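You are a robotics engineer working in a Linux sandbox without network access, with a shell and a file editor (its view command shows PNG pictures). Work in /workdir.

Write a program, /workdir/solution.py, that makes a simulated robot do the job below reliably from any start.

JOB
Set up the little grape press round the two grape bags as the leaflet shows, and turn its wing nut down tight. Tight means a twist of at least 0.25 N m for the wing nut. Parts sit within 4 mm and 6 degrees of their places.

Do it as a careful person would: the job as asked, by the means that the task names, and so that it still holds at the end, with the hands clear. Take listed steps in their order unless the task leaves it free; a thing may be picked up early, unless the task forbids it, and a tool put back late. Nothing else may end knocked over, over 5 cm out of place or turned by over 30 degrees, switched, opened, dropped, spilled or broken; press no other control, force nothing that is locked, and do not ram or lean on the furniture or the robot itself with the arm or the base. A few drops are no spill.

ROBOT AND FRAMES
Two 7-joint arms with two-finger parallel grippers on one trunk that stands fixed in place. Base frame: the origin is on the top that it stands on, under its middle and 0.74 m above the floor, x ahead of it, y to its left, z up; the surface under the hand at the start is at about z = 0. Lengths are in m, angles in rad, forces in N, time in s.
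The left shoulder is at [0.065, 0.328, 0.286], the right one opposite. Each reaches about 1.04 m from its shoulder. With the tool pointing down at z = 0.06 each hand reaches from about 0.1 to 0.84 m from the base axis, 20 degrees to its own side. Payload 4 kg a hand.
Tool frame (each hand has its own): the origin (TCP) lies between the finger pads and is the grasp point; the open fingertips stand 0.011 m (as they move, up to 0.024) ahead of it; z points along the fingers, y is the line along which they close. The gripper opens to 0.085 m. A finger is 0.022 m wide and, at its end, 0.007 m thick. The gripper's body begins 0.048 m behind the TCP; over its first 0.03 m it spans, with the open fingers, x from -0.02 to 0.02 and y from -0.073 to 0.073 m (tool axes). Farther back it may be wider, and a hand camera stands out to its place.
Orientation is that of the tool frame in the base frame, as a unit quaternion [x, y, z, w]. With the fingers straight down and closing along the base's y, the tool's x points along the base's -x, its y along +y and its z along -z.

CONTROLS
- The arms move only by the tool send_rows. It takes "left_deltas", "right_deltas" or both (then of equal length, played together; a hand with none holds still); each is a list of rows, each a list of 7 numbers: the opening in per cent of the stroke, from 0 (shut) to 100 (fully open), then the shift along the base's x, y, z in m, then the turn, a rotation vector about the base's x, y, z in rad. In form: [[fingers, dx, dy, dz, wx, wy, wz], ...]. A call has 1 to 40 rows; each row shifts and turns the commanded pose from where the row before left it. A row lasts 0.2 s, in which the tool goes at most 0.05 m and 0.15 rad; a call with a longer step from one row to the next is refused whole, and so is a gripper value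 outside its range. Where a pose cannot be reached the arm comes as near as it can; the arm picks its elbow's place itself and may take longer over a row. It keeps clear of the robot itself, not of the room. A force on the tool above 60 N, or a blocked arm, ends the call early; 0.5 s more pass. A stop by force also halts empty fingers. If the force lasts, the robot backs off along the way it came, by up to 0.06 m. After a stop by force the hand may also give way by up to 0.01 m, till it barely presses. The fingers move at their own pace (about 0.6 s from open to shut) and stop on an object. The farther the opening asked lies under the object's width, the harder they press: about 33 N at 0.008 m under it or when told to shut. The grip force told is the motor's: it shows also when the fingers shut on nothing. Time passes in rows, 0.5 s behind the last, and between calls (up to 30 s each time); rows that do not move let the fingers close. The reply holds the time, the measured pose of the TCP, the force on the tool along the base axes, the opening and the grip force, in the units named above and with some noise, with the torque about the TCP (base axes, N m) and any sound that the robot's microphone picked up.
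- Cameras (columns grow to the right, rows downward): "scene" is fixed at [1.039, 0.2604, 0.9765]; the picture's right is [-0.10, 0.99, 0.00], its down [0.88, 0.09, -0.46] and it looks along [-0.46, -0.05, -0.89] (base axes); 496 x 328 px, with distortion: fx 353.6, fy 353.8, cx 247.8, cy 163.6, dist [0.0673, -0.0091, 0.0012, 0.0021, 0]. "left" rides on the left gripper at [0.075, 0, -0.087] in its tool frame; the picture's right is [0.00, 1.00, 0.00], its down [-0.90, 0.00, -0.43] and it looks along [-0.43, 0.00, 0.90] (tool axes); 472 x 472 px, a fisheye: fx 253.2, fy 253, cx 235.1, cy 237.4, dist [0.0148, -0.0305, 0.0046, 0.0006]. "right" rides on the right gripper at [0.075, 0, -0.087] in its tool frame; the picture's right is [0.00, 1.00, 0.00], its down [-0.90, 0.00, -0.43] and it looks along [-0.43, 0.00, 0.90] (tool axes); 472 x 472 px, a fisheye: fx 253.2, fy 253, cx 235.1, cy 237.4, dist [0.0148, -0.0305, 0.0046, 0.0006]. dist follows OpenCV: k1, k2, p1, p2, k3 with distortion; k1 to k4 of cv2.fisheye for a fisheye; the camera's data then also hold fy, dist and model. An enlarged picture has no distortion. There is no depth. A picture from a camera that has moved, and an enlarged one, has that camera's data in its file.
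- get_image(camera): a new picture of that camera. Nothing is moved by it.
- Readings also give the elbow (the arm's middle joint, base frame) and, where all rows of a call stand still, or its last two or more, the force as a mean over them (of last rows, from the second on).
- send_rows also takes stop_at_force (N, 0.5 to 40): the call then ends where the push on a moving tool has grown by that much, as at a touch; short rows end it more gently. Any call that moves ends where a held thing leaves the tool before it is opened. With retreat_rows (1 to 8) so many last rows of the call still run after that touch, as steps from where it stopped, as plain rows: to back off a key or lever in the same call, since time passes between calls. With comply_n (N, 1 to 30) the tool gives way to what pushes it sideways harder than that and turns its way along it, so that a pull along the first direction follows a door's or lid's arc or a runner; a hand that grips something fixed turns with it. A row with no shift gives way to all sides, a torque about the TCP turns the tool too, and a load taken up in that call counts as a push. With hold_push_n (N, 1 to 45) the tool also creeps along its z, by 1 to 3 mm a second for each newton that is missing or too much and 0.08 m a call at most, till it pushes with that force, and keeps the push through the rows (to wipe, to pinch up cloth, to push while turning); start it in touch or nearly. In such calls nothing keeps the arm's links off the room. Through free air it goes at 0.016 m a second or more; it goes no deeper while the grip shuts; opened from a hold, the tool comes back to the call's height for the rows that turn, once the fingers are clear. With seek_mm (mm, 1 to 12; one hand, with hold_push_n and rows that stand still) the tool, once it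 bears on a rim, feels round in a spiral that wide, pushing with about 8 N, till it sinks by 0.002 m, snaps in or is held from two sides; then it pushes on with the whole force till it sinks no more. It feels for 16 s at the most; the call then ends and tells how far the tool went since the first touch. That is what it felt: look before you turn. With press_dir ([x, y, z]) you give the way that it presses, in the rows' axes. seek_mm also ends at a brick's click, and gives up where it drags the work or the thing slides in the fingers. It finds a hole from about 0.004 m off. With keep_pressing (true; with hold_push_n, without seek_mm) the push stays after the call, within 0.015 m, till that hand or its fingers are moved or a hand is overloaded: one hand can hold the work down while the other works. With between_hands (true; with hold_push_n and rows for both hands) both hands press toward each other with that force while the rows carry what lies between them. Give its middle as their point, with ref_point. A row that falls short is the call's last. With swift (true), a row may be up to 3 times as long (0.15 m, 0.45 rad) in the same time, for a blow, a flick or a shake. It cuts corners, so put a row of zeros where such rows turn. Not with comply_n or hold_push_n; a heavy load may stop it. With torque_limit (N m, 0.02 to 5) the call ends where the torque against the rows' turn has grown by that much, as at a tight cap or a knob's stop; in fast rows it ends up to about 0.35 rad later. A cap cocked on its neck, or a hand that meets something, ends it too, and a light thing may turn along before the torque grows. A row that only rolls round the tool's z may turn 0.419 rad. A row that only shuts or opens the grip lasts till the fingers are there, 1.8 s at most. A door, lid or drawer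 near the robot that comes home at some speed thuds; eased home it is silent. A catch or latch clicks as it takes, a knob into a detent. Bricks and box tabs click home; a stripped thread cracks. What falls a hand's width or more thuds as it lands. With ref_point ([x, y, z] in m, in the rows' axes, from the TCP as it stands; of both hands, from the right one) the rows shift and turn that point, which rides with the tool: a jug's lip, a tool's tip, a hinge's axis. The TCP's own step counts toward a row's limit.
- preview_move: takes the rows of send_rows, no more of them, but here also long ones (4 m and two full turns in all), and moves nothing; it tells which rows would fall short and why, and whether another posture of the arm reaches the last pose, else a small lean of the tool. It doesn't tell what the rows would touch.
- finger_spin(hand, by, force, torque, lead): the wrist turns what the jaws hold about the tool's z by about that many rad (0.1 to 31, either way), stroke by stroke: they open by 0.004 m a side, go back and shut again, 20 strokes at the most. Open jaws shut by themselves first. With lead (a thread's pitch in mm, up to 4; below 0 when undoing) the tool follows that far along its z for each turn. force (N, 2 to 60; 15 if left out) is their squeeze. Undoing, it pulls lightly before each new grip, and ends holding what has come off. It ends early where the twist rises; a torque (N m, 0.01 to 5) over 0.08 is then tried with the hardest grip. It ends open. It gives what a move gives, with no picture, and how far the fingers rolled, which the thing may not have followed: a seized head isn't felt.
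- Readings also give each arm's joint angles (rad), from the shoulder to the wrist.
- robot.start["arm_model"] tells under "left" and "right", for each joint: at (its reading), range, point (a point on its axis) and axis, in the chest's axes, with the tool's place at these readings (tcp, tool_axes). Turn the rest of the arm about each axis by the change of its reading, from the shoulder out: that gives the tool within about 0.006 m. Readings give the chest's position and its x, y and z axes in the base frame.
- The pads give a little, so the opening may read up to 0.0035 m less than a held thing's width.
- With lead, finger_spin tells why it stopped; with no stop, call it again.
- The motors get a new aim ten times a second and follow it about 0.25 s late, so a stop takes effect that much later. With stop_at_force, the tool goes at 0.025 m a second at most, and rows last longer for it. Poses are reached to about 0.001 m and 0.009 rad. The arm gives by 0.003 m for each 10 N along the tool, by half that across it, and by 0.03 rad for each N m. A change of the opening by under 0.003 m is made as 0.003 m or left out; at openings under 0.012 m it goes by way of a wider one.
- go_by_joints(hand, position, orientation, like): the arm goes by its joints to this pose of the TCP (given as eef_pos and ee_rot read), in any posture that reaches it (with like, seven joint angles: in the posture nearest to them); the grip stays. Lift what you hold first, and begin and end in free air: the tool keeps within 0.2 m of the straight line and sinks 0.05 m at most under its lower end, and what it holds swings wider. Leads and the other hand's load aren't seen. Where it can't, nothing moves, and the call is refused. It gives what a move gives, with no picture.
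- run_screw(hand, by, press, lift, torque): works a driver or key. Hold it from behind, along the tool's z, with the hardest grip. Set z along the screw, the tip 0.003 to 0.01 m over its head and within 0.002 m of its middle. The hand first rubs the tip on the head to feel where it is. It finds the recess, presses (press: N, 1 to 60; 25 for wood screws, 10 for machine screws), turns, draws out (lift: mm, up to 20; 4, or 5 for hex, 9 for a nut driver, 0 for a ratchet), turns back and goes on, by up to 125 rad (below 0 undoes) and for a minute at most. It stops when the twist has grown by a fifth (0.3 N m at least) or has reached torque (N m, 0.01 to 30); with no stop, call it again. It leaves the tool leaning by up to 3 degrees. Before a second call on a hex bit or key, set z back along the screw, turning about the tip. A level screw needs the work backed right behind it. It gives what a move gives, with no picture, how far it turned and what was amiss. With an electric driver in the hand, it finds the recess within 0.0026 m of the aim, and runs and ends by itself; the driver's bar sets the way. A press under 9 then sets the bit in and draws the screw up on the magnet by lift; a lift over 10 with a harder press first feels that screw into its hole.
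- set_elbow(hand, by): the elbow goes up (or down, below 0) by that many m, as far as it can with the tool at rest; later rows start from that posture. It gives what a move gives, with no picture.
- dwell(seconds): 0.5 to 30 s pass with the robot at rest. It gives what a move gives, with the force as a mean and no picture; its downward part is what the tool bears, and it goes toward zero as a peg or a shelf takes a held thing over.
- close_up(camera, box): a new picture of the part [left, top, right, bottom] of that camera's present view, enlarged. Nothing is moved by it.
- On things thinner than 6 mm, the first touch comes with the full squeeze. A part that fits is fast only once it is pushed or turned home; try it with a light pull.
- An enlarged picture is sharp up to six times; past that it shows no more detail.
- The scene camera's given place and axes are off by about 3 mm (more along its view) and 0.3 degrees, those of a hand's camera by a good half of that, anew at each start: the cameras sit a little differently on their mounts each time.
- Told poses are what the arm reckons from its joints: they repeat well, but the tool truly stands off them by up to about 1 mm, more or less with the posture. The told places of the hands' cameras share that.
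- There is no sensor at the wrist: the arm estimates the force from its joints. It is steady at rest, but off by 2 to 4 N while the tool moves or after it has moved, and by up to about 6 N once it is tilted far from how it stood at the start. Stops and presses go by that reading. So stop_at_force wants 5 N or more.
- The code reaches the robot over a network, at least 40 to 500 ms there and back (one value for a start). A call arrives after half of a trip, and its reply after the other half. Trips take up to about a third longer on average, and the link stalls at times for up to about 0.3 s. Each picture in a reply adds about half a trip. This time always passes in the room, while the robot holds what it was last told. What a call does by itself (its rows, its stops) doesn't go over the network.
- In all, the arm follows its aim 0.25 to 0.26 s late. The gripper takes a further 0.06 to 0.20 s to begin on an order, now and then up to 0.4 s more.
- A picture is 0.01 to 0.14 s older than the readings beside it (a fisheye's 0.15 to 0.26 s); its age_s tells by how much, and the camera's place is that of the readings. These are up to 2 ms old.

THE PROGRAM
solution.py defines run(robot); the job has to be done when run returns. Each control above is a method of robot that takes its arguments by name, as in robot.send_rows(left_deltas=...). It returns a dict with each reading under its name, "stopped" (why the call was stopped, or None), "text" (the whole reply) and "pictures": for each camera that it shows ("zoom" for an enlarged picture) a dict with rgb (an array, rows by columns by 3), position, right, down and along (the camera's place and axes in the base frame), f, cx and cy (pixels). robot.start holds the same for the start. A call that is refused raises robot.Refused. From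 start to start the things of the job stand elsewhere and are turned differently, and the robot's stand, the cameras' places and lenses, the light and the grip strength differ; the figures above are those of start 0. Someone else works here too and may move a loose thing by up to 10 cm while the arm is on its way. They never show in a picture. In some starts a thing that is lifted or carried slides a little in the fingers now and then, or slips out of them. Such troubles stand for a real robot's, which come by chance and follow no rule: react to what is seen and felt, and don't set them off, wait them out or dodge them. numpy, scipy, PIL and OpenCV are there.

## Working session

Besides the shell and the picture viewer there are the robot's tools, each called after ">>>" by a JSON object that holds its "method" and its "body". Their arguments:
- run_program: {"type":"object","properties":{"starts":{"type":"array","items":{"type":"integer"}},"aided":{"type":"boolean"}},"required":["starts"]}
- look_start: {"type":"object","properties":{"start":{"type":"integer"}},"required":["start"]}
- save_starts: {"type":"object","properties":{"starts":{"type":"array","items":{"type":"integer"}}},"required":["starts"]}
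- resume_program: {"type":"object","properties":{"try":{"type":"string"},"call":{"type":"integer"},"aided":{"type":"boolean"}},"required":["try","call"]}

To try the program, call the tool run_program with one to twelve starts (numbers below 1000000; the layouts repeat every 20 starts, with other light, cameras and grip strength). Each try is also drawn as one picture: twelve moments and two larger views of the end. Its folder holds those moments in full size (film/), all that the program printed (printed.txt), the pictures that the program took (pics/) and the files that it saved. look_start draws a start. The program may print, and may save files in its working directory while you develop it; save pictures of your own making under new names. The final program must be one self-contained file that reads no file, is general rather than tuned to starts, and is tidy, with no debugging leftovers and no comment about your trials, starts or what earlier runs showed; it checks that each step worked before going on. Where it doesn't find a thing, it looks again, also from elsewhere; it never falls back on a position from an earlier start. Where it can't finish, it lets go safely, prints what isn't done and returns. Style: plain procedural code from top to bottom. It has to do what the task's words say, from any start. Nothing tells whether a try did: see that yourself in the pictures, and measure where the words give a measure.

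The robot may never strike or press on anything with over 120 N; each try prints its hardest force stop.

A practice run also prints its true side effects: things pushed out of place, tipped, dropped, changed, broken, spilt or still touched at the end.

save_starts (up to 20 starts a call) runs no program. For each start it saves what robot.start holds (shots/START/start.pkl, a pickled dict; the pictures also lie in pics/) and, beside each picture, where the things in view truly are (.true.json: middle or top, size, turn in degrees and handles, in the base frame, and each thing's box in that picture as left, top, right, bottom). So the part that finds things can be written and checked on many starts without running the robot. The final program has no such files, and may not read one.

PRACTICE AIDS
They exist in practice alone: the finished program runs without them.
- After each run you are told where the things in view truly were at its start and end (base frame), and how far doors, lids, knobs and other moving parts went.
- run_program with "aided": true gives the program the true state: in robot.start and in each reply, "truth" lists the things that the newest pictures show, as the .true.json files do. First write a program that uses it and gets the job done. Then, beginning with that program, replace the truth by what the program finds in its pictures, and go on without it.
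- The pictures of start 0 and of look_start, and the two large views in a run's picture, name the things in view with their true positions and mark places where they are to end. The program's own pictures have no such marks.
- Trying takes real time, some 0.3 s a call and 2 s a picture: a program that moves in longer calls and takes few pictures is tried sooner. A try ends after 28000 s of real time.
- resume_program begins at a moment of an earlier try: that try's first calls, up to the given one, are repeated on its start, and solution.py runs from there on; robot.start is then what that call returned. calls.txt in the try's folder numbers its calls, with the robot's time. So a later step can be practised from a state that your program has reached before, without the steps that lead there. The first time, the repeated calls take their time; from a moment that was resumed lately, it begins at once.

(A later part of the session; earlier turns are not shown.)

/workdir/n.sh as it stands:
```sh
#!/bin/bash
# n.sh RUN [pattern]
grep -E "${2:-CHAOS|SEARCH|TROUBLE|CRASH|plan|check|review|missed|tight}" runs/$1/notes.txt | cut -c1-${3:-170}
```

>>> {"method": "run_program", "body": {"starts": [125,126,127,128,130,131,132,134,135,137], "aided": true}}

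```text
start 125: the program ran to its end; ended at 1082 s after 411 calls; force stops 0; side effects: none; picture: runs/030_start125/film.png
truly, at the start (base frame, m): press pan middle [0.399, 0.136, 0.105], turned -132.0 degrees; basket half middle [0.174, 0.033, 0.05], turned -153.0 degrees; staple middle [0.522, -0.086, 0.033], turned 135.0 degrees; grape bag middle [0.252, -0.075, 0.025], turned 34.0 degrees; press board middle [0.357, -0.192, 0.015], turned 133.0 degrees; press block middle [0.329, -0.005, 0.011], turned -45.0 degrees; press block middle [0.486, -0.021, 0.011], turned -122.0 degrees; basket half middle [0.538, 0.37, 0.05], turned 62.0 degrees; staple middle [0.581, -0.027, 0.033], turned 135.0 degrees; grape bag middle [0.716, 0.431, 0.025], turned -164.0 degrees; press board middle [0.76, 0.322, 0.015], turned -111.0 degrees; press block middle [0.662, 0.151, 0.011], turned 152.0 degrees; press block middle [0.802, 0.198, 0.011], turned -105.0 degrees; thrust plate middle [-0.074, -0.181, 0.013], turned -159.0 degrees; wing nut middle [0.647, 0.541, 0.017], turned -89.0 degrees; leaflet middle [0.375, 0.518, 0.133], turned 49.0 degrees
truly, at the end (base frame, m): press pan middle [0.399, 0.136, 0.105], turned -132.0 degrees; basket half middle [0.38, 0.155, 0.09], turned 48.0 degrees; staple middle [0.466, 0.191, 0.128], turned 47.0 degrees; press board middle [0.385, 0.15, 0.105], turned 49.0 degrees; press block middle [0.387, 0.147, 0.153], turned -133.0 degrees; press block middle [0.388, 0.107, 0.131], turned 138.0 degrees; basket half middle [0.438, 0.102, 0.09], turned -132.0 degrees; staple middle [0.352, 0.065, 0.128], turned -132.0 degrees; press board middle [0.433, 0.107, 0.105], turned -133.0 degrees; press block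 middle [0.427, 0.151, 0.131], turned 138.0 degrees; press block middle [0.431, 0.109, 0.153], turned -132.0 degrees; thrust plate middle [-0.075, -0.181, 0.013], turned -159.0 degrees; wing nut middle [0.647, 0.541, 0.017], turned -89.0 degrees; leaflet middle [0.375, 0.518, 0.133], turned 49.0 degrees
Trouble: stopped in row 20 (left hand): the held thing left the tool; the commanded pose is now the measured one
Trouble: stopped in row 14 (left hand): the held thing left the tool; the commanded pose is now the measured one
Trouble: stopped in row 6 (left hand): the held thing left the tool; the commanded pose is now the measured one
Trouble: stopped in row 6 (left hand): the held thing left the tool; the commanded pose is now the measured one
Trouble: the right hand fell short of its goal
Trouble: it found no way there; nothing moved
Trouble: it found no way there; nothing moved
Trouble: it found no way there; nothing moved
Trouble: it found no way there; nothing moved
Trouble: it found no way there; nothing moved
Trouble: it found no way there; nothing moved
Not done: the hands are not clear.
Not done: plate (1), nut (1).

start 126: the program ran to its end; ended at 907 s after 284 calls; force stops 0; side effects: none; picture: runs/030_start126/film.png
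truly, at the start (base frame, m): press pan middle [0.363, 0.289, 0.105], turned 178.0 degrees; basket half middle [0.266, 0.048, 0.05], turned -83.0 degrees; staple middle [0.58, 0.258, 0.033], turned 180.0 degrees; grape bag middle [0.419, 0.087, 0.025], turned -122.0 degrees; press board middle [0.461, -0.05, 0.015], turned 97.0 degrees; press block middle [0.533, 0.174, 0.011], turned -50.0 degrees; press block middle [0.574, -0.002, 0.011], turned -125.0 degrees; basket half middle [0.318, 0.658, 0.05], turned -90.0 degrees; staple middle [0.58, 0.342, 0.033], turned 180.0 degrees; grape bag middle [0.418, 0.519, 0.025], turned -123.0 degrees; press board middle [0.489, 0.655, 0.015], turned -91.0 degrees; press block middle [0.582, 0.481, 0.011], turned 52.0 degrees; press block middle [0.618, 0.633, 0.011], turned -96.0 degrees; thrust plate middle [0.198, -0.138, 0.013], turned -83.0 degrees; wing nut middle [0.393, 0.817, 0.017], turned 128.0 degrees; leaflet middle [0.073, 0.629, 0.133], turned 92.0 degrees
truly, at the end (base frame, m): press pan middle [0.363, 0.289, 0.105], turned 178.0 degrees; basket half middle [0.365, 0.316, 0.09], turned -1.0 degrees; staple middle [0.476, 0.373, 0.005], turned -168.0 degrees; grape bag middle [0.362, 0.246, 0.065], turned 178.0 degrees; press board middle [0.461, -0.05, 0.015], turned 97.0 degrees; press block middle [0.533, 0.174, 0.011], turned -50.0 degrees; press block middle [0.574, -0.002, 0.011], turned -125.0 degrees; basket half middle [0.362, 0.237, 0.09], turned 179.0 degrees; staple middle [0.448, 0.275, 0.128], turned 178.0 degrees; grape bag middle [0.364, 0.307, 0.065], turned 179.0 degrees; press board middle [0.489, 0.655, 0.015], turned -91.0 degrees; press block middle [0.582, 0.481, 0.011], turned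 52.0 degrees; press block middle [0.618, 0.633, 0.011], turned -96.0 degrees; thrust plate middle [0.198, -0.138, 0.013], turned -83.0 degrees; wing nut middle [0.393, 0.817, 0.017], turned 128.0 degrees; leaflet middle [0.073, 0.629, 0.133], turned 92.0 degrees
Trouble: stopped in row 13 (left hand): the held thing left the tool; the commanded pose is now the measured one
Trouble: the staple cannot be gripped where it lies
Trouble: the staple cannot be gripped where it lies
Trouble: the staple cannot be gripped where it lies
Trouble: the staple cannot be gripped where it lies
Trouble: the staple cannot be gripped where it lies
Trouble: the staple cannot be gripped where it lies
Trouble: the staple cannot be gripped where it lies
Trouble: the staple cannot be gripped where it lies
Not done: staple (1), board (2), block (2), block (2), plate (1), nut (1).

start 127: the program ran to its end; ended at 1058 s after 446 calls; force stops 0; side effects: none; picture: runs/030_start127/film.png
truly, at the start (base frame, m): press pan middle [0.258, 0.287, 0.105], turned 94.0 degrees; basket half middle [0.198, 0.045, 0.05], turned -107.0 degrees; staple middle [0.48, 0.258, 0.033], turned -180.0 degrees; grape bag middle [0.455, 0.084, 0.025], turned 26.0 degrees; press board middle [0.347, -0.079, 0.015], turned 142.0 degrees; press block middle [0.515, -0.069, 0.011], turned -94.0 degrees; press block middle [0.347, 0.066, 0.011], turned 90.0 degrees; basket half middle [0.168, 0.547, 0.05], turned 93.0 degrees; staple middle [0.48, 0.342, 0.033], turned -180.0 degrees; grape bag middle [0.357, 0.469, 0.025], turned 71.0 degrees; press board middle [0.41, 0.644, 0.015], turned -105.0 degrees; press block middle [0.483, 0.492, 0.011], turned 72.0 degrees; press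 block middle [0.275, 0.538, 0.011], turned -70.0 degrees; thrust plate middle [0.076, -0.16, 0.013], turned 31.0 degrees; wing nut middle [0.189, 0.775, 0.017], turned 173.0 degrees
truly, at the end (base frame, m): press pan middle [0.258, 0.287, 0.105], turned 94.0 degrees; basket half middle [0.285, 0.289, 0.09], turned -86.0 degrees; staple middle [0.241, 0.371, 0.128], turned -88.0 degrees; press board middle [0.214, 0.284, 0.105], turned 94.0 degrees; press block middle [0.248, 0.257, 0.131], turned 3.0 degrees; press block middle [0.243, 0.315, 0.131], turned 3.0 degrees; basket half middle [0.207, 0.285, 0.09], turned 94.0 degrees; staple middle [0.252, 0.202, 0.128], turned 92.0 degrees; press board middle [0.277, 0.289, 0.105], turned -87.0 degrees; press block middle [0.275, 0.287, 0.153], turned 94.0 degrees; press block middle [0.218, 0.284, 0.153], turned 93.0 degrees; thrust plate middle [0.246, 0.286, 0.177], turned -37.0 degrees; wing nut middle [0.246, 0.286, 0.207], turned 16.0 degrees; leaflet middle [-0.027, 0.608, 0.133], turned 93.0 degrees; back board middle [0.2, -0.895, 0.07], turned 90.0 degrees; side board middle [0.25, -0.895, 0.053], turned 90.0 degrees
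Trouble: the right hand fell short of its goal
Trouble: the right hand fell short of its goal
The press is set up and its wing nut is tight.

start 128: the program ran to its end; ended at 1308 s after 541 calls; force stops 0; side effects: none; picture: runs/030_start128/film.png
truly, at the start (base frame, m): press pan middle [0.389, 0.177, 0.105], turned -47.0 degrees; basket half middle [0.156, 0.08, 0.05], turned -3.0 degrees; staple middle [0.522, -0.016, 0.033], turned 135.0 degrees; grape bag middle [0.43, -0.006, 0.025], turned -125.0 degrees; press board middle [0.195, -0.173, 0.015], turned -136.0 degrees; press block middle [0.301, -0.073, 0.011], turned -18.0 degrees; press block middle [0.316, -0.23, 0.011], turned 27.0 degrees; basket half middle [0.554, 0.406, 0.05], turned 41.0 degrees; staple middle [0.581, 0.044, 0.033], turned 135.0 degrees; grape bag middle [0.597, 0.26, 0.025], turned 153.0 degrees; press board middle [0.729, 0.334, 0.015], turned -92.0 degrees; press block middle [0.683, 0.191, 0.011], turned 60.0 degrees; press block middle [0.843, 0.433, 0.011], turned 101.0 degrees; thrust plate middle [-0.036, -0.137, 0.013], turned 33.0 degrees; wing nut middle [0.541, 0.537, 0.017], turned 40.0 degrees; leaflet middle [0.348, 0.598, 0.133], turned 43.0 degrees
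truly, at the end (base frame, m): press pan middle [0.389, 0.178, 0.105], turned -47.0 degrees; basket half middle [0.37, 0.159, 0.09], turned 132.0 degrees; staple middle [0.342, 0.249, 0.128], turned 133.0 degrees; press board middle [0.423, 0.207, 0.105], turned -47.0 degrees; press block middle [0.42, 0.165, 0.131], turned -136.0 degrees; press block middle [0.379, 0.165, 0.152], turned -46.0 degrees; basket half middle [0.428, 0.212, 0.09], turned -48.0 degrees; staple middle [0.456, 0.123, 0.128], turned 133.0 degrees; press board middle [0.376, 0.164, 0.105], turned 133.0 degrees; press block middle [0.379, 0.207, 0.131], turned 42.0 degrees; press block middle [0.419, 0.206, 0.153], turned -47.0 degrees; thrust plate middle [0.399, 0.185, 0.177], turned 25.0 degrees; wing nut middle [0.399, 0.186, 0.207], turned -103.0 degrees; leaflet middle [0.348, 0.598, 0.133], turned 43.0 degrees
Trouble: stopped in row 9 (left hand): the held thing left the tool; the commanded pose is now the measured one
The press is set up and its wing nut is tight.

start 130: the program ran to its end; ended at 1133 s after 465 calls; force stops 0; side effects: none; picture: runs/030_start130/film.png
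truly, at the start (base frame, m): press pan middle [0.433, 0.067, 0.105], turned 47.0 degrees; basket half middle [0.18, -0.034, 0.05], turned 16.0 degrees; staple middle [0.522, -0.086, 0.033], turned 135.0 degrees; grape bag middle [0.425, -0.16, 0.025], turned 154.0 degrees; press board middle [0.227, -0.238, 0.015], turned -126.0 degrees; press block middle [0.314, -0.173, 0.011], turned 127.0 degrees; press block middle [0.28, -0.329, 0.011], turned 46.0 degrees; basket half middle [0.518, 0.296, 0.05], turned 103.0 degrees; staple middle [0.581, -0.027, 0.033], turned 135.0 degrees; grape bag middle [0.62, 0.166, 0.025], turned 167.0 degrees; press board middle [0.79, 0.403, 0.015], turned 103.0 degrees; press block middle [0.652, 0.039, 0.011], turned -136.0 degrees; press block middle [0.726, 0.142, 0.011], turned -133.0 degrees; thrust plate middle [-0.047, -0.236, 0.013], turned -90.0 degrees; wing nut middle [0.635, 0.456, 0.017], turned -55.0 degrees; leaflet middle [0.396, 0.518, 0.133], turned 42.0 degrees
truly, at the end (base frame, m): press pan middle [0.433, 0.067, 0.105], turned 47.0 degrees; basket half middle [0.396, 0.103, 0.09], turned 47.0 degrees; staple middle [0.482, 0.138, 0.128], turned 46.0 degrees; press board middle [0.446, 0.053, 0.105], turned -134.0 degrees; press block middle [0.445, 0.056, 0.153], turned 46.0 degrees; press block middle [0.443, 0.098, 0.131], turned 136.0 degrees; basket half middle [0.452, 0.049, 0.09], turned -134.0 degrees; staple middle [0.366, 0.014, 0.128], turned 46.0 degrees; press board middle [0.4, 0.098, 0.105], turned 46.0 degrees; press block middle [0.403, 0.096, 0.153], turned 46.0 degrees; press block middle [0.402, 0.056, 0.131], turned -44.0 degrees; thrust plate middle [0.424, 0.075, 0.177], turned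 115.0 degrees; wing nut middle [0.424, 0.076, 0.207], turned 150.0 degrees; leaflet middle [0.396, 0.518, 0.133], turned 42.0 degrees
The press is set up and its wing nut is tight.

start 131: the program ran to its end; ended at 1133 s after 456 calls; force stops 0; side effects: none; picture: runs/030_start131/film.png
truly, at the start (base frame, m): press pan middle [0.426, 0.143, 0.105], turned 44.0 degrees; basket half middle [0.158, 0.138, 0.05], turned -60.0 degrees; staple middle [0.522, -0.016, 0.033], turned 135.0 degrees; grape bag middle [0.321, -0.011, 0.025], turned -94.0 degrees; press board middle [0.23, -0.212, 0.015], turned -122.0 degrees; press block middle [0.413, -0.098, 0.011], turned 81.0 degrees; press block middle [0.172, -0.079, 0.011], turned -37.0 degrees; basket half middle [0.505, 0.399, 0.05], turned 39.0 degrees; staple middle [0.581, 0.044, 0.033], turned 135.0 degrees; grape bag middle [0.613, 0.379, 0.025], turned -131.0 degrees; press board middle [0.719, 0.351, 0.015], turned 31.0 degrees; press block middle [0.521, 0.25, 0.011], turned 131.0 degrees; press block middle [0.695, 0.179, 0.011], turned 20.0 degrees; thrust plate middle [0.001, -0.172, 0.013], turned 35.0 degrees; wing nut middle [0.632, 0.508, 0.017], turned -157.0 degrees; leaflet middle [0.391, 0.58, 0.133], turned 53.0 degrees
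truly, at the end (base frame, m): press pan middle [0.426, 0.143, 0.105], turned 44.0 degrees; basket half middle [0.445, 0.124, 0.09], turned -136.0 degrees; staple middle [0.479, 0.211, 0.128], turned 44.0 degrees; press board middle [0.44, 0.129, 0.105], turned -136.0 degrees; press block middle [0.439, 0.172, 0.131], turned 133.0 degrees; press block middle [0.399, 0.174, 0.153], turned -137.0 degrees; basket half middle [0.391, 0.18, 0.09], turned 44.0 degrees; staple middle [0.357, 0.094, 0.128], turned 44.0 degrees; press board middle [0.395, 0.175, 0.105], turned 43.0 degrees; press block middle [0.438, 0.13, 0.153], turned -137.0 degrees; press block middle [0.396, 0.133, 0.131], turned -47.0 degrees; thrust plate middle [0.418, 0.152, 0.177], turned 79.0 degrees; wing nut middle [0.418, 0.152, 0.207], turned 55.0 degrees; leaflet middle [0.391, 0.58, 0.133], turned 53.0 degrees
Trouble: stopped in row 22 (left hand): the held thing left the tool; the commanded pose is now the measured one
The press is set up and its wing nut is tight.

start 132: the program ran to its end; ended at 1081 s after 463 calls; force stops 0; side effects: none; picture: runs/030_start132/film.png
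truly, at the start (base frame, m): press pan middle [0.343, 0.315, 0.105], turned 90.0 degrees; basket half middle [0.304, 0.059, 0.05], turned 84.0 degrees; staple middle [0.58, 0.258, 0.033], turned 180.0 degrees; grape bag middle [0.424, 0.089, 0.025], turned 89.0 degrees; press board middle [0.495, -0.065, 0.015], turned -75.0 degrees; press block middle [0.539, 0.117, 0.011], turned 117.0 degrees; press block middle [0.396, -0.219, 0.011], turned -4.0 degrees; basket half middle [0.32, 0.508, 0.05], turned -161.0 degrees; staple middle [0.58, 0.342, 0.033], turned 180.0 degrees; grape bag middle [0.528, 0.563, 0.025], turned -23.0 degrees; press board middle [0.409, 0.708, 0.015], turned 97.0 degrees; press block middle [0.567, 0.457, 0.011], turned 120.0 degrees; press block middle [0.511, 0.718, 0.011], turned -164.0 degrees; thrust plate middle [0.216, -0.203, 0.013], turned 161.0 degrees; wing nut middle [0.279, 0.758, 0.017], turned 141.0 degrees; leaflet middle [0.067, 0.604, 0.133], turned 92.0 degrees
truly, at the end (base frame, m): press pan middle [0.343, 0.315, 0.105], turned 90.0 degrees; basket half middle [0.37, 0.315, 0.09], turned -91.0 degrees; staple middle [0.33, 0.23, 0.128], turned -89.0 degrees; press board middle [0.298, 0.314, 0.105], turned 91.0 degrees; press block middle [0.331, 0.286, 0.131], turned -179.0 degrees; press block middle [0.301, 0.312, 0.153], turned 90.0 degrees; basket half middle [0.292, 0.315, 0.09], turned 90.0 degrees; staple middle [0.332, 0.4, 0.128], turned -90.0 degrees; press board middle [0.362, 0.315, 0.105], turned -90.0 degrees; press block middle [0.329, 0.344, 0.131], turned -180.0 degrees; press block middle [0.359, 0.315, 0.153], turned -89.0 degrees; thrust plate middle [0.331, 0.315, 0.177], turned -111.0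 degrees; wing nut middle [0.33, 0.315, 0.207], turned 15.0 degrees; leaflet middle [0.066, 0.604, 0.133], turned 92.0 degrees; back board middle [0.3, -0.895, 0.07], turned 90.0 degrees
The press is set up and its wing nut is tight.

start 134: the program ran to its end; ended at 1348 s after 523 calls; force stops 0; side effects: none; picture: runs/030_start134/film.png
truly, at the start (base frame, m): press pan middle [0.381, 0.177, 0.105], turned 36.0 degrees; basket half middle [0.19, 0.088, 0.05], turned -49.0 degrees; staple middle [0.522, -0.016, 0.033], turned 135.0 degrees; grape bag middle [0.365, -0.05, 0.025], turned 127.0 degrees; press board middle [0.196, -0.293, 0.015], turned 166.0 degrees; press block middle [0.165, -0.127, 0.011], turned 174.0 degrees; press block middle [0.344, -0.202, 0.011], turned -157.0 degrees; basket half middle [0.541, 0.377, 0.05], turned 46.0 degrees; staple middle [0.581, 0.044, 0.033], turned 135.0 degrees; grape bag middle [0.613, 0.257, 0.025], turned 86.0 degrees; press board middle [0.73, 0.358, 0.015], turned -147.0 degrees; press block middle [0.72, 0.156, 0.011], turned -132.0 degrees; press block middle [0.789, 0.267, 0.011], turned -86.0 degrees; thrust plate middle [0.052, -0.168, 0.013], turned 114.0 degrees; wing nut middle [0.69, 0.499, 0.017], turned 46.0 degrees; leaflet middle [0.403, 0.581, 0.133], turned 43.0 degrees
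truly, at the end (base frame, m): press pan middle [0.381, 0.177, 0.105], turned 36.0 degrees; basket half middle [0.396, 0.156, 0.09], turned -144.0 degrees; staple middle [0.442, 0.237, 0.128], turned -143.0 degrees; press board middle [0.355, 0.214, 0.105], turned 37.0 degrees; press block middle [0.391, 0.163, 0.152], turned 37.0 degrees; press block middle [0.398, 0.205, 0.131], turned -53.0 degrees; basket half middle [0.35, 0.219, 0.09], turned 36.0 degrees; staple middle [0.305, 0.137, 0.128], turned 36.0 degrees; press board middle [0.393, 0.162, 0.105], turned -144.0 degrees; press block middle [0.351, 0.169, 0.131], turned -52.0 degrees; press block middle [0.357, 0.21, 0.153], turned -143.0 degrees; thrust plate middle [0.375, 0.188, 0.177], turned 111.0 degrees; wing nut middle [0.374, 0.187, 0.207], turned -6.0 degrees; leaflet middle [0.403, 0.581, 0.133], turned 43.0 degrees
Trouble: stopped in row 16 (right hand): the held thing left the tool; the commanded pose is now the measured one
Trouble: stopped in row 34 (left hand): the held thing left the tool; the commanded pose is now the measured one
The press is set up and its wing nut is tight.

start 135: the program ran to its end; ended at 1042 s after 426 calls; force stops 0; side effects: none; picture: runs/030_start135/film.png
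truly, at the start (base frame, m): press pan middle [0.344, 0.295, 0.105], turned 87.0 degrees; basket half middle [0.3, 0.035, 0.05], turned -87.0 degrees; staple middle [0.58, 0.258, 0.033], turned -180.0 degrees; grape bag middle [0.422, 0.079, 0.025], turned 162.0 degrees; press board middle [0.391, -0.186, 0.015], turned 56.0 degrees; press block middle [0.58, 0.133, 0.011], turned 24.0 degrees; press block middle [0.58, -0.003, 0.011], turned 141.0 degrees; basket half middle [0.318, 0.575, 0.05], turned -65.0 degrees; staple middle [0.58, 0.342, 0.033], turned -180.0 degrees; grape bag middle [0.532, 0.51, 0.025], turned -80.0 degrees; press board middle [0.44, 0.683, 0.015], turned 89.0 degrees; press block middle [0.51, 0.356, 0.011], turned 99.0 degrees; press block middle [0.555, 0.651, 0.011], turned -128.0 degrees; thrust plate middle [0.248, -0.198, 0.013], turned -55.0 degrees; wing nut middle [0.533, 0.797, 0.017], turned -134.0 degrees
truly, at the end (base frame, m): press pan middle [0.344, 0.295, 0.105], turned 87.0 degrees; basket half middle [0.37, 0.293, 0.09], turned -93.0 degrees; staple middle [0.336, 0.38, 0.128], turned -93.0 degrees; press board middle [0.362, 0.294, 0.105], turned -93.0 degrees; press block middle [0.361, 0.294, 0.153], turned -93.0 degrees; press block middle [0.329, 0.267, 0.131], turned 176.0 degrees; basket half middle [0.292, 0.298, 0.09], turned 87.0 degrees; staple middle [0.326, 0.21, 0.128], turned -93.0 degrees; press board middle [0.299, 0.298, 0.105], turned 86.0 degrees; press block middle [0.301, 0.297, 0.153], turned -94.0 degrees; press block middle [0.331, 0.325, 0.131], turned 177.0 degrees; thrust plate middle [0.331, 0.295, 0.177], turned 33.0 degrees; wing nut middle [0.331, 0.296, 0.207], turned -123.0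 degrees; leaflet middle [0.087, 0.641, 0.133], turned 90.0 degrees; back board middle [0.3, -0.895, 0.07], turned 90.0 degrees
The press is set up and its wing nut is tight.

start 137: the program ran to its end; ended at 1097 s after 455 calls; force stops 0; side effects: none; picture: runs/030_start137/film.png
truly, at the start (base frame, m): press pan middle [0.393, 0.305, 0.105], turned 88.0 degrees; basket half middle [0.228, 0.054, 0.05], turned -5.0 degrees; staple middle [0.58, 0.258, 0.033], turned -180.0 degrees; grape bag middle [0.412, 0.052, 0.025], turned -24.0 degrees; press board middle [0.462, -0.135, 0.015], turned 80.0 degrees; press block middle [0.571, 0.053, 0.011], turned 10.0 degrees; press block middle [0.579, -0.012, 0.011], turned -150.0 degrees; basket half middle [0.259, 0.569, 0.05], turned 84.0 degrees; staple middle [0.58, 0.342, 0.033], turned -180.0 degrees; grape bag middle [0.603, 0.619, 0.025], turned -81.0 degrees; press board middle [0.443, 0.686, 0.015], turned 161.0 degrees; press block middle [0.49, 0.542, 0.011], turned -146.0 degrees; press block middle [0.375, 0.59, 0.011], turned -160.0 degrees; thrust plate middle [0.236, -0.082, 0.013], turned 98.0 degrees; wing nut middle [0.271, 0.75, 0.017], turned 113.0 degrees; leaflet middle [0.071, 0.618, 0.133], turned 89.0 degrees
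truly, at the end (base frame, m): press pan middle [0.393, 0.305, 0.105], turned 88.0 degrees; basket half middle [0.42, 0.305, 0.09], turned -93.0 degrees; staple middle [0.385, 0.391, 0.128], turned -93.0 degrees; press board middle [0.412, 0.304, 0.105], turned -93.0 degrees; press block middle [0.378, 0.276, 0.131], turned -2.0 degrees; press block middle [0.383, 0.334, 0.131], turned -2.0 degrees; basket half middle [0.342, 0.309, 0.09], turned 88.0 degrees; staple middle [0.378, 0.223, 0.128], turned 86.0 degrees; press board middle [0.349, 0.307, 0.105], turned 87.0 degrees; press block middle [0.351, 0.308, 0.153], turned 85.0 degrees; press block middle [0.409, 0.303, 0.153], turned -94.0 degrees; thrust plate middle [0.381, 0.305, 0.177], turned -178.0 degrees; wing nut middle [0.381, 0.306, 0.207], turned 28.0 degrees; leaflet middle [0.071, 0.618, 0.133], turned 89.0 degrees; back board middle [0.3, -0.895, 0.07], turned 90.0 degrees
Trouble: stopped in row 9 (left hand): the held thing left the tool; the commanded pose is now the measured one
Trouble: the staple is not where it was
The press is set up and its wing nut is tight.
```

```bash
cd /workdir && cp -r src bak/src_i; ./n.sh 030_start125 "SEARCH|TROUBLE|CRASH|plan|joints" 200 | tail -42; echo; ./n.sh 030_start127 "SEARCH|TROUBLE|CRASH|plan|joints" 200 | grep -B6 -A4 TROUBLE; echo;  ./n.sh 030_start126 "SEARCH|TROUBLE|CRASH|plan" 200 | sed -n 5,12p; for s in 128 131 134 137; do ./n.sh 030_start$s "SEARCH|TROUBLE|CRASH|plan" 170 | grep -B1 -A2 TROUBLE; echo; done
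```

```text
[365] joints right [-0.822, 0.331, 1.164, -0.022, 0.956, -0.338, -1.197]
[374] plan plate right 1.6 [-0.073, -0.18, 0.0] 0.056 [2.228, 0.301, 0.043, 0.0, 0.314, -0.132] False
[376] joints right [-0.903, 0.6, 1.492, -0.026, 2.349, -2.109, -2.035]
[386] joints right [-0.649, 0.535, 1.827, 0.539, 2.204, -3.573, -1.845]
[387] TROUBLE the right hand fell short of its goal  [0.341, 0.0, 0.217]
[390] joints right [-0.8, 0.422, 1.23, -0.022, 2.255, -1.67, -2.05]
[397] joints right [-1.011, 0.668, 1.96, -0.029, 2.501, -3.419, -2.297]
[398] TROUBLE it found no way there; nothing moved CRASH Traceback (most recent call last):
    go_by_joints(world, hand, stance)
  File "solution.py", line 1164, in go_by_joints
    world["reading"] = world["robot"].go_by_joints(
        like=(joints_of(stance[None])[0] * JOINT_SIGNS[hand]).tolist())
[400] joints right [-1.018, 0.666, 1.967, -0.028, 2.496, -3.417, -2.299]
[401] TROUBLE it found no way there; nothing moved CRASH Traceback (most recent call last):
    go_by_joints(world, hand, stance)
  File "solution.py", line 1164, in go_by_joints
    world["reading"] = world["robot"].go_by_joints(
        like=(joints_of(stance[None])[0] * JOINT_SIGNS[hand]).tolist())
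[403] joints right [-1.027, 0.666, 1.977, -0.021, 2.496, -3.41, -2.295]
[404] TROUBLE it found no way there; nothing moved CRASH Traceback (most recent call last):
    go_by_joints(world, hand, stance)
  File "solution.py", line 1164, in go_by_joints
    world["reading"] = world["robot"].go_by_joints(
        like=(joints_of(stance[None])[0] * JOINT_SIGNS[hand]).tolist())
[406] joints right [-1.027, 0.666, 1.977, -0.021, 2.496, -3.41, -2.295]
[407] TROUBLE it found no way there; nothing moved CRASH Traceback (most recent call last):
    go_by_joints(world, hand, stance)
  File "solution.py", line 1164, in go_by_joints
    world["reading"] = world["robot"].go_by_joints(
        like=(joints_of(stance[None])[0] * JOINT_SIGNS[hand]).tolist())
[408] joints right [-1.023, 0.671, 1.97, -0.024, 2.498, -3.416, -2.297]
[409] TROUBLE it found no way there; nothing moved CRASH Traceback (most recent call last):
    go_by_joints(world, hand, stance)
  File "solution.py", line 1164, in go_by_joints
    world["reading"] = world["robot"].go_by_joints(
        like=(joints_of(stance[None])[0] * JOINT_SIGNS[hand]).tolist())
[410] joints right [-1.013, 0.664, 1.963, -0.028, 2.496, -3.421, -2.295]
[411] TROUBLE it found no way there; nothing moved CRASH Traceback (most recent call last):
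    go_by_joints(world, hand, stance)
  File "solution.py", line 1164, in go_by_joints
    world["reading"] = world["robot"].go_by_joints(
        like=(joints_of(stance[None])[0] * JOINT_SIGNS[hand]).tolist())

[195] plan block right 4.3 [0.348, 0.067, 0.0] 0.042 [0.876, 0.448, 0.053, 0.0, -0.105, 0.677] False
[196] joints left [-1.982, -0.638, 1.143, 0.028, 0.579, 0.23, -0.782]
[198] joints right [-0.447, 0.114, 0.688, -0.018, -0.588, 0.071, 0.515]
[208] joints right [-0.101, 0.03, 0.398, -0.014, -0.344, 0.036, 0.108]
[217] plan block right 4.3 [0.516, -0.067, 0.0] 0.042 [0.435, 0.499, 0.053, 0.0, 0.105, -2.061] False
[219] joints right [0.829, 0.221, 0.393, -0.769, -0.602, 0.615, -0.478]
[220] TROUBLE the right hand fell short of its goal  [0.219, 0.29, 0.276]
[221] plan block right 4.3 [0.516, -0.067, 0.0] 0.042 [0.435, 0.499, 0.053, 0.0, -0.105, 1.08] False
[222] joints right [0.914, 0.256, 0.351, -1.262, -0.604, 1.025, 2.505]
[223] TROUBLE the right hand fell short of its goal  [0.218, 0.287, 0.359]
[224] plan block left 4.4 [0.516, -0.067, 0.0] 0.042 [-0.821, 0.661, 0.048, 0.0, 0.209, -0.806] False
[226] joints right [0.228, -0.008, -0.234, 0.007, 0.002, -0.002, -0.005]
[227] joints left [0.191, 0.069, -0.595, -0.018, 0.494, 0.093, -0.223]
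[236] joints left [0.395, 0.023, -0.449, -0.005, 0.079, -0.013, -0.102]

[117] plan staple left 0.7 [0.581, 0.342, 0.004] 0.054 [0.023, 0.521, 0.094, 0.0, 0.0, -0.008] False
[119] plan staple left 0.7 [0.576, 0.342, 0.004] 0.054 [0.024, 0.516, 0.094, 0.0, 0.0, -0.024] False
[121] plan staple left 0.7 [0.581, 0.343, 0.004] 0.054 [0.025, 0.521, 0.094, 0.0, 0.0, -0.027] False
[140] plan staple left 0.9 [0.581, 0.259, 0.004] 0.054 [-0.128, 0.56, 0.092, 0.0, 0.105, 0.103] False
[150] TROUBLE stopped in row 13 (left hand): the held thing left the tool; the commanded pose is now the measured one  [0.452, 0.408, 0.11]
[158] SEARCH staple 0.9 [0.476, 0.374, 0.005] 91 [([0.476, 0.373, 0.005], -168.0, 90), ([0.448, 0.275, 0.128], 178.0, 0)]
[158] TROUBLE the staple cannot be gripped where it lies  [0.45, 0.407, 0.276]
[166] SEARCH staple 0.9 [0.476, 0.374, 0.006] 89 [([0.476, 0.373, 0.005], -168.0, 90), ([0.448, 0.275, 0.128], 178.0, 0)]
[290] plan plate left 2.4 [-0.034, -0.137, 0.0] 0.056 [-1.498, 0.503, 0.033, 0.0, 0.419, 1.237] False
[300] TROUBLE stopped in row 9 (left hand): the held thing left the tool; the commanded pose is now the measured one  [0.064, -0.124, 0.062]
[310] SEARCH plate 0.87 [0.002, -0.135, 0.013] 1 [([0.002, -0.134, 0.013], 25.0, 0)]
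[310] plan plate left 1.1 [0.002, -0.135, 0.0] 0.056 [-1.514, 0.518, 0.043, 0.0, 0.314, 0.969] False

[287] plan nut left 0.0 [0.632, 0.509, 0.0] 0.054 [0.303, 0.599, 0.053, 0.0, 0.0, 0.102] False
[297] TROUBLE stopped in row 22 (left hand): the held thing left the tool; the commanded pose is now the measured one  [0.343, 0.272, 0.125]
[307] SEARCH nut 0.87 [0.333, 0.31, 0.017] 1 [([0.333, 0.31, 0.017], -138.0, 0)]
[307] plan nut right 0.0 [0.333, 0.31, 0.0] 0.054 [1.168, 0.695, 0.053, 0.0, 0.0, -0.437] False

[75] plan half right 1.0 [0.16, 0.063, 0.0] 0.04 [1.038, 0.438, 0.117, 0.0, -0.314, 1.367] False
[86] TROUBLE stopped in row 16 (right hand): the held thing left the tool; the commanded pose is now the measured one  [0.305, 0.078, 0.183]
[95] SEARCH half 0.8 [0.267, 0.029, 0.035] 90 [([0.267, 0.028, 0.036], -92.0, 90), ([0.541, 0.377, 0.05], 46.0, 0)]
[95] plan half left 1.0 [0.571, 0.351, 0.0] 0.04 [0.274, 0.532, 0.117, 0.0, 0.314, 0.681] False
--
[269] plan block left 1.5 [0.167, -0.125, 0.0] 0.042 [-1.229, 0.488, 0.05, 0.0, -0.105, -2.011] False
[279] TROUBLE stopped in row 34 (left hand): the held thing left the tool; the commanded pose is now the measured one  [0.233, 0.044, 0.055]
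[289] SEARCH block 0.83 [0.219, 0.0, 0.011] 2 [([0.219, -0.001, 0.011], -92.0, 0), ([0.397, 0.205, 0.131], -54.0, 0), ([0.351, 0.17, 0.131], -52.0, 0), ([0.789, 0.267, 0.
[289] plan block left 1.5 [0.219, 0.0, 0.0] 0.042 [-1.184, 0.417, 0.05, 0.0, 0.105, -0.421] False

[118] plan staple left 0.6 [0.581, 0.342, 0.004] 0.054 [0.02, 0.622, 0.075, 0.0, 0.314, -0.016] False
[128] TROUBLE stopped in row 9 (left hand): the held thing left the tool; the commanded pose is now the measured one  [0.572, 0.393, 0.112]
[136] SEARCH staple 0.88 [0.553, 0.408, 0.005] 93 [([0.58, 0.258, 0.033], -180.0, 0), ([0.554, 0.408, 0.005], 106.0, 90)]
[136] plan staple left 0.6 [0.581, 0.259, 0.004] 0.054 [-0.123, 0.626, 0.075, 0.0, 0.314, 0.067] False
[155] plan staple left 11.2 [0.562, 0.381, 0.008] 0.054 [0.592, 0.507, -0.015, 0.044, -0.675, -1.885] False
[159] TROUBLE the staple is not where it was  [0.546, 0.43, 0.063]
[167] SEARCH staple 0.9 [0.596, 0.443, 0.004] 92 [([0.385, 0.39, 0.128], -93.0, 0), ([0.596, 0.443, 0.005], 108.0, 90)]
[167] plan staple left 10.4 [0.604, 0.416, 0.007] 0.054 [0.586, 0.574, -0.011, -0.022, -0.656, -1.85] False
```

```bash
cd /workdir && cat src/e_reach.py | sed -n '1,/^def relief/p'; sed -n '/^def headroom/,$p' src/e_reach.py
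```

```text
# ---------------------------------------------------------------- reach and room

SHOULDERS = {"left": np.array([0.06, 0.33, 0.2858]), "right": np.array([0.06, -0.33, 0.2858])}
UPPER_ARM, FOREARM, HAND_LENGTH = 0.4207, 0.3144, 0.3095
DOWN = np.diag([1.0, -1.0, -1.0])
MARGINS = ((0.008, 0.0), (0.005, 0.4), (0.003, 1.2), (0.0015, 3.0))


def turns(angles, axis):
    return Rotation.from_rotvec(np.outer(angles, axis)).as_matrix()


def stances_of(hand, poses):
    """Tool poses as stances: the wrist's bearing, reach and height from the shoulder, two leans and a roll.

    The leans turn with the roll, so a load stays upright on the way from one stance to another."""
    poses = np.reshape(poses, (-1, 4, 4))
    wrist = poses[:, :3, 3] - HAND_LENGTH * poses[:, :3, 2] - SHOULDERS[hand]
    bearing = np.arctan2(wrist[:, 1], wrist[:, 0])
    R = turns(-bearing, UP) @ poses[:, :3, :3] @ DOWN
    lean = unit(np.cross(R[:, 2], UP)) * np.arccos(np.clip(R[:, 2, 2:], -1, 1))
    R = R @ Rotation.from_rotvec(-lean).as_matrix()
    return np.c_[bearing, np.hypot(wrist[:, 0], wrist[:, 1]), wrist[:, 2], lean[:, :2],
                 np.arctan2(R[:, 1, 0], R[:, 0, 0])]


def hand_turns(stances):
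    lean = Rotation.from_rotvec(np.c_[stances[:, 3:5], np.zeros(len(stances))]).as_matrix()
    return turns(stances[:, 5], UP) @ lean @ DOWN


def poses_of(hand, stances):
    stances = np.atleast_2d(stances)
    bearing, reach, height = stances[:, :3].T
    poses = np.tile(np.eye(4), (len(stances), 1, 1))
    poses[:, :3, :3] = turns(bearing, UP) @ hand_turns(stances)
    poses[:, :3, 3] = (SHOULDERS[hand] + np.c_[reach * np.cos(bearing), reach * np.sin(bearing), height]
                       + HAND_LENGTH * poses[:, :3, 2])
    return poses


def joints_of(stances):
    """Joint angles with the elbow up, each counted as a right-handed turn of the upright arm."""
    bearing, reach, height = stances[:, :3].T
    cosine = (reach ** 2 + height ** 2 - UPPER_ARM ** 2 - FOREARM ** 2) / (2 * UPPER_ARM * FOREARM)
    elbow = np.arccos(np.clip(cosine, -1, 1))
    shoulder = np.arctan2(reach, height) - np.arctan2(FOREARM * np.sin(elbow), UPPER_ARM + FOREARM * np.cos(elbow))
    M = turns(-shoulder - elbow, (0, 1, 0)) @ hand_turns(stances) * (-1, -1, 1)
    way = np.where(M[:, 0, 2] < 0, -1, 1)
    return np.c_[bearing, shoulder, 0 * bearing, elbow, np.arctan2(way * M[:, 1, 2], way * M[:, 0, 2]),
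                 way * np.arccos(np.clip(M[:, 2, 2], -1, 1)), np.arctan2(way * M[:, 2, 1], -way * M[:, 2, 0])]


def strain(stances):
    """How near the arm comes to its limits: 0 when at ease, 1 at the limit, more out of reach."""
    stances = np.atleast_2d(stances)
    bearing, _, _, elbow, twist, bend, roll = joints_of(stances).T
    roll = np.maximum(np.abs(roll), np.abs(stances[:, 5]))
    return np.clip([(np.abs(bearing) - 2.0) / 0.7, (0.7 - elbow) / 0.45, (elbow - 2.25) / 0.22,
                    (np.abs(twist) - 0.6) / 1.1, (np.abs(bend) - 1.8) / 0.18, (roll - 2.2) / 0.6], 0, None).max(0)


def raised(stances, heights):
    """The stances at those heights at least, drawn in where the arm could not reach them."""
    stances = np.atleast_2d(stances)
    options = np.repeat(stances[:, None], 60, 1)
    options[..., 2] = np.maximum(stances[:, 2], heights)[:, None]
    options[..., 1] -= 0.005 * np.arange(60)
    easy = strain(options.reshape(-1, 6)).reshape(-1, 60) <= np.maximum(1.0, strain(stances))[:, None]
    return options[np.arange(len(stances)), easy.argmax(1)]


def above(hand, T, by):
    stance = stances_of(hand, T)
    return poses_of(hand, raised(stance, stance[:, 2] + by))[0]


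def arm_points(hand, stances):
    """For each stance, points on the underside of the upper arm and the forearm, outside of the shoulder's post."""
    bearing, shoulder = joints_of(stances)[:, :2].T
    elbow = UPPER_ARM * np.c_[np.sin(shoulder), np.cos(shoulder)]
    upper, lower_arm = np.linspace(0.4 * elbow, elbow, 18, axis=1), np.linspace(elbow, stances[:, 1:3], 22, axis=1)
    underside = np.maximum(np.concatenate([upper, lower_arm], 1) - (0, 0.05), (0.1, -1))
    points = np.concatenate([np.insert(underside, 1, y, 2) for y in (-0.045, 0, 0.045)], 1)
    return points @ turns(bearing, UP).transpose(0, 2, 1) + SHOULDERS[hand]


def from_posts(points):
    return np.linalg.norm(points[..., None, :2] - POSTS, axis=-1).min(-1)


def relief(things, centre, size, cell):
def headroom(ground, points, margin):
    return (points[..., 2] - heights_under(ground, points, margin)).min(-1)


def tightness(ground, points):
    """A cost for the room that the points have beside things; endless where they have none."""
    cost = np.inf
    for margin, price in MARGINS[::-1]:
        if headroom(ground, points, margin) < 0.002:
            break
        cost = price
    return cost


def whole_relief(things):
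    return relief(things, (0.3, 0.1), 1.0, 0.004)


def riding(poses, points):
    return points @ poses[:, :3, :3].transpose(0, 2, 1) + poses[:, None, :3, 3]


def over_the_relief(hand, way, heights, body, ground):
    """The stances of a way, lifted on ramps till the body and the arm clear everything; None if they cannot."""
    tcp = poses_of(hand, way)[:, :3, 3]
    along = np.r_[0, np.cumsum(np.linalg.norm(np.diff(np.c_[tcp[:, :2], 0.05 * way[:, 5]], axis=0), axis=1))]
    for _ in range(8):
        heights = (heights - 2.5 * np.abs(along[:, None] - along)).max(1)
        stances = raised(way, heights)
        points = np.concatenate([riding(poses_of(hand, stances), body), arm_points(hand, stances)], 1)
        lack = np.maximum(0.02 - headroom(ground, points, 0.016), 0)
        if lack.max() < 0.005:
            return stances if strain(stances).max() <= max(1.15, *strain(way[[0, -1]])) else None
        heights = stances[:, 2] + lack
        if heights.max() > 0.55:
            break
    return None


def carrying_risk(poses, load, ground, table):
    """A cost for a way: its length, weighted by how far and onto what the load would fall."""
    points = riding(poses, load)
    risk = (1 + 12 * points[..., 2].min(1) + 5 * (heights_under(ground, points, 0.016) > 0).any(1)
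            + 40 * (~on_table(table, points)).mean(1))
    return risk[1:] @ np.linalg.norm(np.diff(points.mean(1), axis=0), axis=1)


def way_through(*stances):
    """Stances about a centimetre apart, on straight legs through the given ones."""
    legs = []
    for a, b in zip(stances, stances[1:]):
        length = np.abs(b - a) @ ((a[1] + b[1]) / 2 + 0.05, 1, 0, 0.3, 0.3, 0.1)
        legs.append(np.linspace(a, b, int(length / 0.01) + 3))
    return np.concatenate(legs)


def straight_up(stance, height):
    return raised(np.tile(stance, (8, 1)), np.linspace(stance[2], height, 8))


def find_route(hand, start, goal, fingers, load, ground, table):
    """A way from pose to pose in three legs: up, across and down. A load is carried low and over bare table.

    The way across is straight or bowed; where a post stands in it, the hand swings round close to its shoulder."""
    a, b = stances_of(hand, [start, goal])
    straight, radius = way_through(a, b), (a[1] + b[1]) / 2 + 0.05
    chord = (b - a)[:2] * (radius, 1)
    sideways = np.r_[chord[1] / radius, -chord[0], 0, 0, 0, 0] / (np.linalg.norm(chord) + 0.1)
    bow = np.outer(np.sin(np.linspace(0, np.pi, len(straight))), sideways)
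    bowed = [straight + size * bow for size in (0, 0.06, -0.06, 0.12, -0.12, 0.18, -0.18, 0.25, -0.25)]
    rolls = sorted((0, 1.57, -1.57), key=lambda roll: abs(roll - a[5]) + abs(roll - b[5]))
    tucked = [way_through(a, *(np.array([s[0], reach, s[2], 0, 0, roll]) for s in (a, b)), b)
              for reach in (0.45, 0.3, 0.2, 0.17) for roll in rolls]
    for ways, floor in itertools.product((bowed, tucked), np.arange(min(a[2], b[2]), 0.5, 0.06)):
        routes = []
        for way in map(np.copy, ways):
            if len(load):
                way[1:-1, 2] = min(a[2], b[2])
            way = over_the_relief(hand, way, np.maximum(way[:, 2], floor), np.r_[fingers, load], ground)
            if way is not None:
                legs = (straight_up(a, way[0, 2]), way, straight_up(b, way[-1, 2])[::-1])
                routes.append([poses_of(hand, leg) for leg in legs])
                if not len(load):
                    return routes[0]
        if routes:
            return min(routes, key=lambda route: carrying_risk(route[1], load, ground, table))
    return None
```

```bash
cd /workdir && ./n.sh 030_start125 "SEARCH|TROUBLE s|TROUBLE the|plan|joints" 170 | sed -n '/^\[2[0-9][0-9]\]/,$p' | head -60; head -3 runs/030_start125/calls.txt; sed -n '374,399p' runs/030_start125/calls.txt | cut -c1-200
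```

```text
[200] joints left [0.084, 0.01, -0.159, -0.007, 0.091, 0.006, -0.056]
[202] joints left [-0.138, 0.005, 0.283, 0.005, -0.168, 0.013, 0.118]
[205] joints left [0.276, 0.062, -0.576, -0.009, 0.349, 0.033, -0.233]
[206] SEARCH board 0.91 [0.608, 0.365, 0.015] 1 [([0.357, -0.192, 0.015], 133.0, 0), ([0.608, 0.365, 0.015], 175.0, 0)]
[207] joints left [-0.079, -0.006, 0.079, 0.007, 0.005, -0.005, 0.002]
[209] joints left [0.008, 0.007, -0.01, -0.009, 0.002, 0.01, -0.01]
[211] joints left [0.048, 0.007, -0.15, -0.0, 0.103, 0.0, -0.04]
[213] joints left [0.161, 0.026, -0.353, -0.011, 0.18, 0.012, -0.108]
[215] joints left [0.41, 0.006, -0.391, -0.011, -0.009, -0.0, 0.026]
[217] joints left [-0.567, -0.011, 0.579, 0.011, -0.003, 0.002, 0.016]
[218] joints right [-0.244, 0.028, 0.389, -0.012, -0.134, 0.007, 0.113]
[220] joints right [-0.282, 0.069, 0.658, -0.015, -0.354, 0.035, 0.209]
[223] joints right [-0.212, 0.004, 0.201, -0.004, 0.007, -0.002, -0.005]
[225] joints right [0.008, 0.001, -0.012, -0.0, 0.002, 0.001, -0.007]
[227] joints right [-0.12, 0.006, 0.126, -0.005, -0.01, 0.001, 0.006]
[230] joints right [0.067, 0.001, -0.077, -0.0, 0.009, 0.001, -0.017]
[231] SEARCH board 0.92 [0.356, -0.193, 0.014] 1 [([0.357, -0.192, 0.015], 133.0, 0), ([0.608, 0.365, 0.015], 175.0, 0)]
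[232] joints right [0.853, -0.025, -0.864, 0.02, -0.003, 0.002, -0.009]
[234] joints left [-0.048, 0.003, 0.098, -0.002, -0.058, 0.006, 0.038]
[236] joints left [-0.262, 0.022, 0.522, 0.018, -0.297, 0.027, 0.207]
[239] joints left [0.179, 0.027, -0.351, -0.008, 0.201, 0.012, -0.139]
[240] SEARCH board 0.92 [0.608, 0.365, 0.015] 1 [([0.357, -0.192, 0.015], 133.0, 0), ([0.608, 0.365, 0.015], 175.0, 0)]
[240] plan board left 3.6 [0.38, -0.171, 0.0] 0.04 [-1.072, 0.547, 0.063, 0.0, -0.105, 0.247] False
[241] joints left [0.039, 0.004, -0.065, -0.002, 0.057, 0.001, -0.039]
[250] joints left [0.5, 0.079, -0.665, -0.013, 0.271, -0.006, -0.285]
[259] plan board left 4.3 [0.611, 0.397, 0.0] 0.04 [0.097, 0.466, 0.058, 0.0, -0.209, -0.178] False
[260] joints left [-0.029, 0.0, 0.047, -0.001, -0.042, 0.005, 0.041]
[269] TROUBLE stopped in row 6 (left hand): the held thing left the tool; the commanded pose is now the measured one  [0.558, 0.309, 0.066]
[271] joints left [-0.104, -0.003, 0.187, 0.011, -0.096, 0.001, 0.072]
[273] joints left [-0.346, 0.046, 0.634, 0.011, -0.335, 0.05, 0.266]
[276] joints left [0.155, 0.017, -0.265, -0.005, 0.134, 0.007, -0.104]
[277] SEARCH board 0.91 [0.596, 0.35, 0.014] 1 [([0.385, 0.15, 0.105], 49.0, 0), ([0.595, 0.351, 0.015], 172.0, 0)]
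[277] plan board left 4.3 [0.6, 0.383, 0.0] 0.04 [0.078, 0.454, 0.058, 0.0, -0.209, -0.214] False
[278] joints left [-0.102, 0.004, 0.161, -0.002, -0.157, 0.02, 0.147]
[287] joints left [-0.553, 0.091, 0.82, 0.019, -0.453, -0.019, 0.438]
[296] plan block left 2.6 [0.661, 0.152, 0.0] 0.042 [-0.254, 0.543, 0.048, 0.0, -0.209, -0.25] False
[297] joints left [-0.104, 0.004, 0.187, 0.0, -0.178, 0.024, 0.131]
[306] joints left [-0.028, 0.0, 0.04, 0.002, -0.022, 0.005, 0.024]
[315] plan block right 4.7 [0.488, -0.019, 0.0] 0.034 [0.588, 0.481, 0.053, 0.0, -0.105, 0.42] False
[316] joints left [-0.836, -0.027, 0.833, 0.023, 0.017, -0.005, -0.0]
[318] joints right [-0.012, 0.003, 0.017, -0.005, -0.019, 0.005, 0.014]
[327] joints right [0.322, 0.039, -0.574, 0.021, 0.373, 0.008, -0.298]
[336] plan block right 2.2 [0.327, -0.004, 0.0] 0.042 [0.655, 0.423, 0.048, 0.0, -0.209, 1.703] False
[337] joints right [-0.227, 0.024, 0.318, 0.001, -0.218, -0.04, 0.207]
[346] joints right [0.217, 0.01, -0.33, 0.005, 0.23, 0.009, -0.2]
[355] plan block right 6.9 [0.803, 0.198, 0.0] 0.042 [0.382, 0.72, -0.052, 0.0, -0.838, 0.908] False
[356] joints right [-0.057, 0.017, 0.346, 0.001, -0.375, -0.052, 0.069]
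[365] joints right [-0.822, 0.331, 1.164, -0.022, 0.956, -0.338, -1.197]
[374] plan plate right 1.6 [-0.073, -0.18, 0.0] 0.056 [2.228, 0.301, 0.043, 0.0, 0.314, -0.132] False
[376] joints right [-0.903, 0.6, 1.492, -0.026, 2.349, -2.109, -2.035]
[386] joints right [-0.649, 0.535, 1.827, 0.539, 2.204, -3.573, -1.845]
[387] TROUBLE the right hand fell short of its goal  [0.341, 0.0, 0.217]
[390] joints right [-0.8, 0.422, 1.23, -0.022, 2.255, -1.67, -2.05]
[397] joints right [-1.011, 0.668, 1.96, -0.029, 2.501, -3.419, -2.297]
    go_by_joints(world, hand, stance)
  File "solution.py", line 1164, in go_by_joints
    world["reading"] = world["robot"].go_by_joints(
        like=(joints_of(stance[None])[0] * JOINT_SIGNS[hand]).tolist())
[400] joints right [-1.018, 0.666, 1.967, -0.028, 2.496, -3.417, -2.299]
    go_by_joints(world, hand, stance)
1 1.8 s send_rows
2 3.6 s send_rows
3 12.9 s go_by_joints
374 974.3 s get_image
375 990.7 s send_rows
376 994.0 s send_rows
377 994.4 s get_image
378 997.3 s send_rows
379 997.7 s get_image
380 999.3 s send_rows
381 1001.9 s send_rows
382 1003.8 s send_rows
383 1006.0 s send_rows
384 1006.6 s close_up
385 1017.6 s send_rows
386 1020.0 s send_rows
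387 1021.5 s send_rows
388 1023.2 s dwell
389 1033.7 s send_rows
390 1036.8 s send_rows
391 1037.3 s close_up
392 1040.5 s send_rows
393 1042.4 s send_rows
394 1044.6 s send_rows
395 1047.3 s send_rows
396 1058.5 s send_rows
397 1066.6 s send_rows
398 1069.0 s dwell
399 1070.3 s send_rows
```

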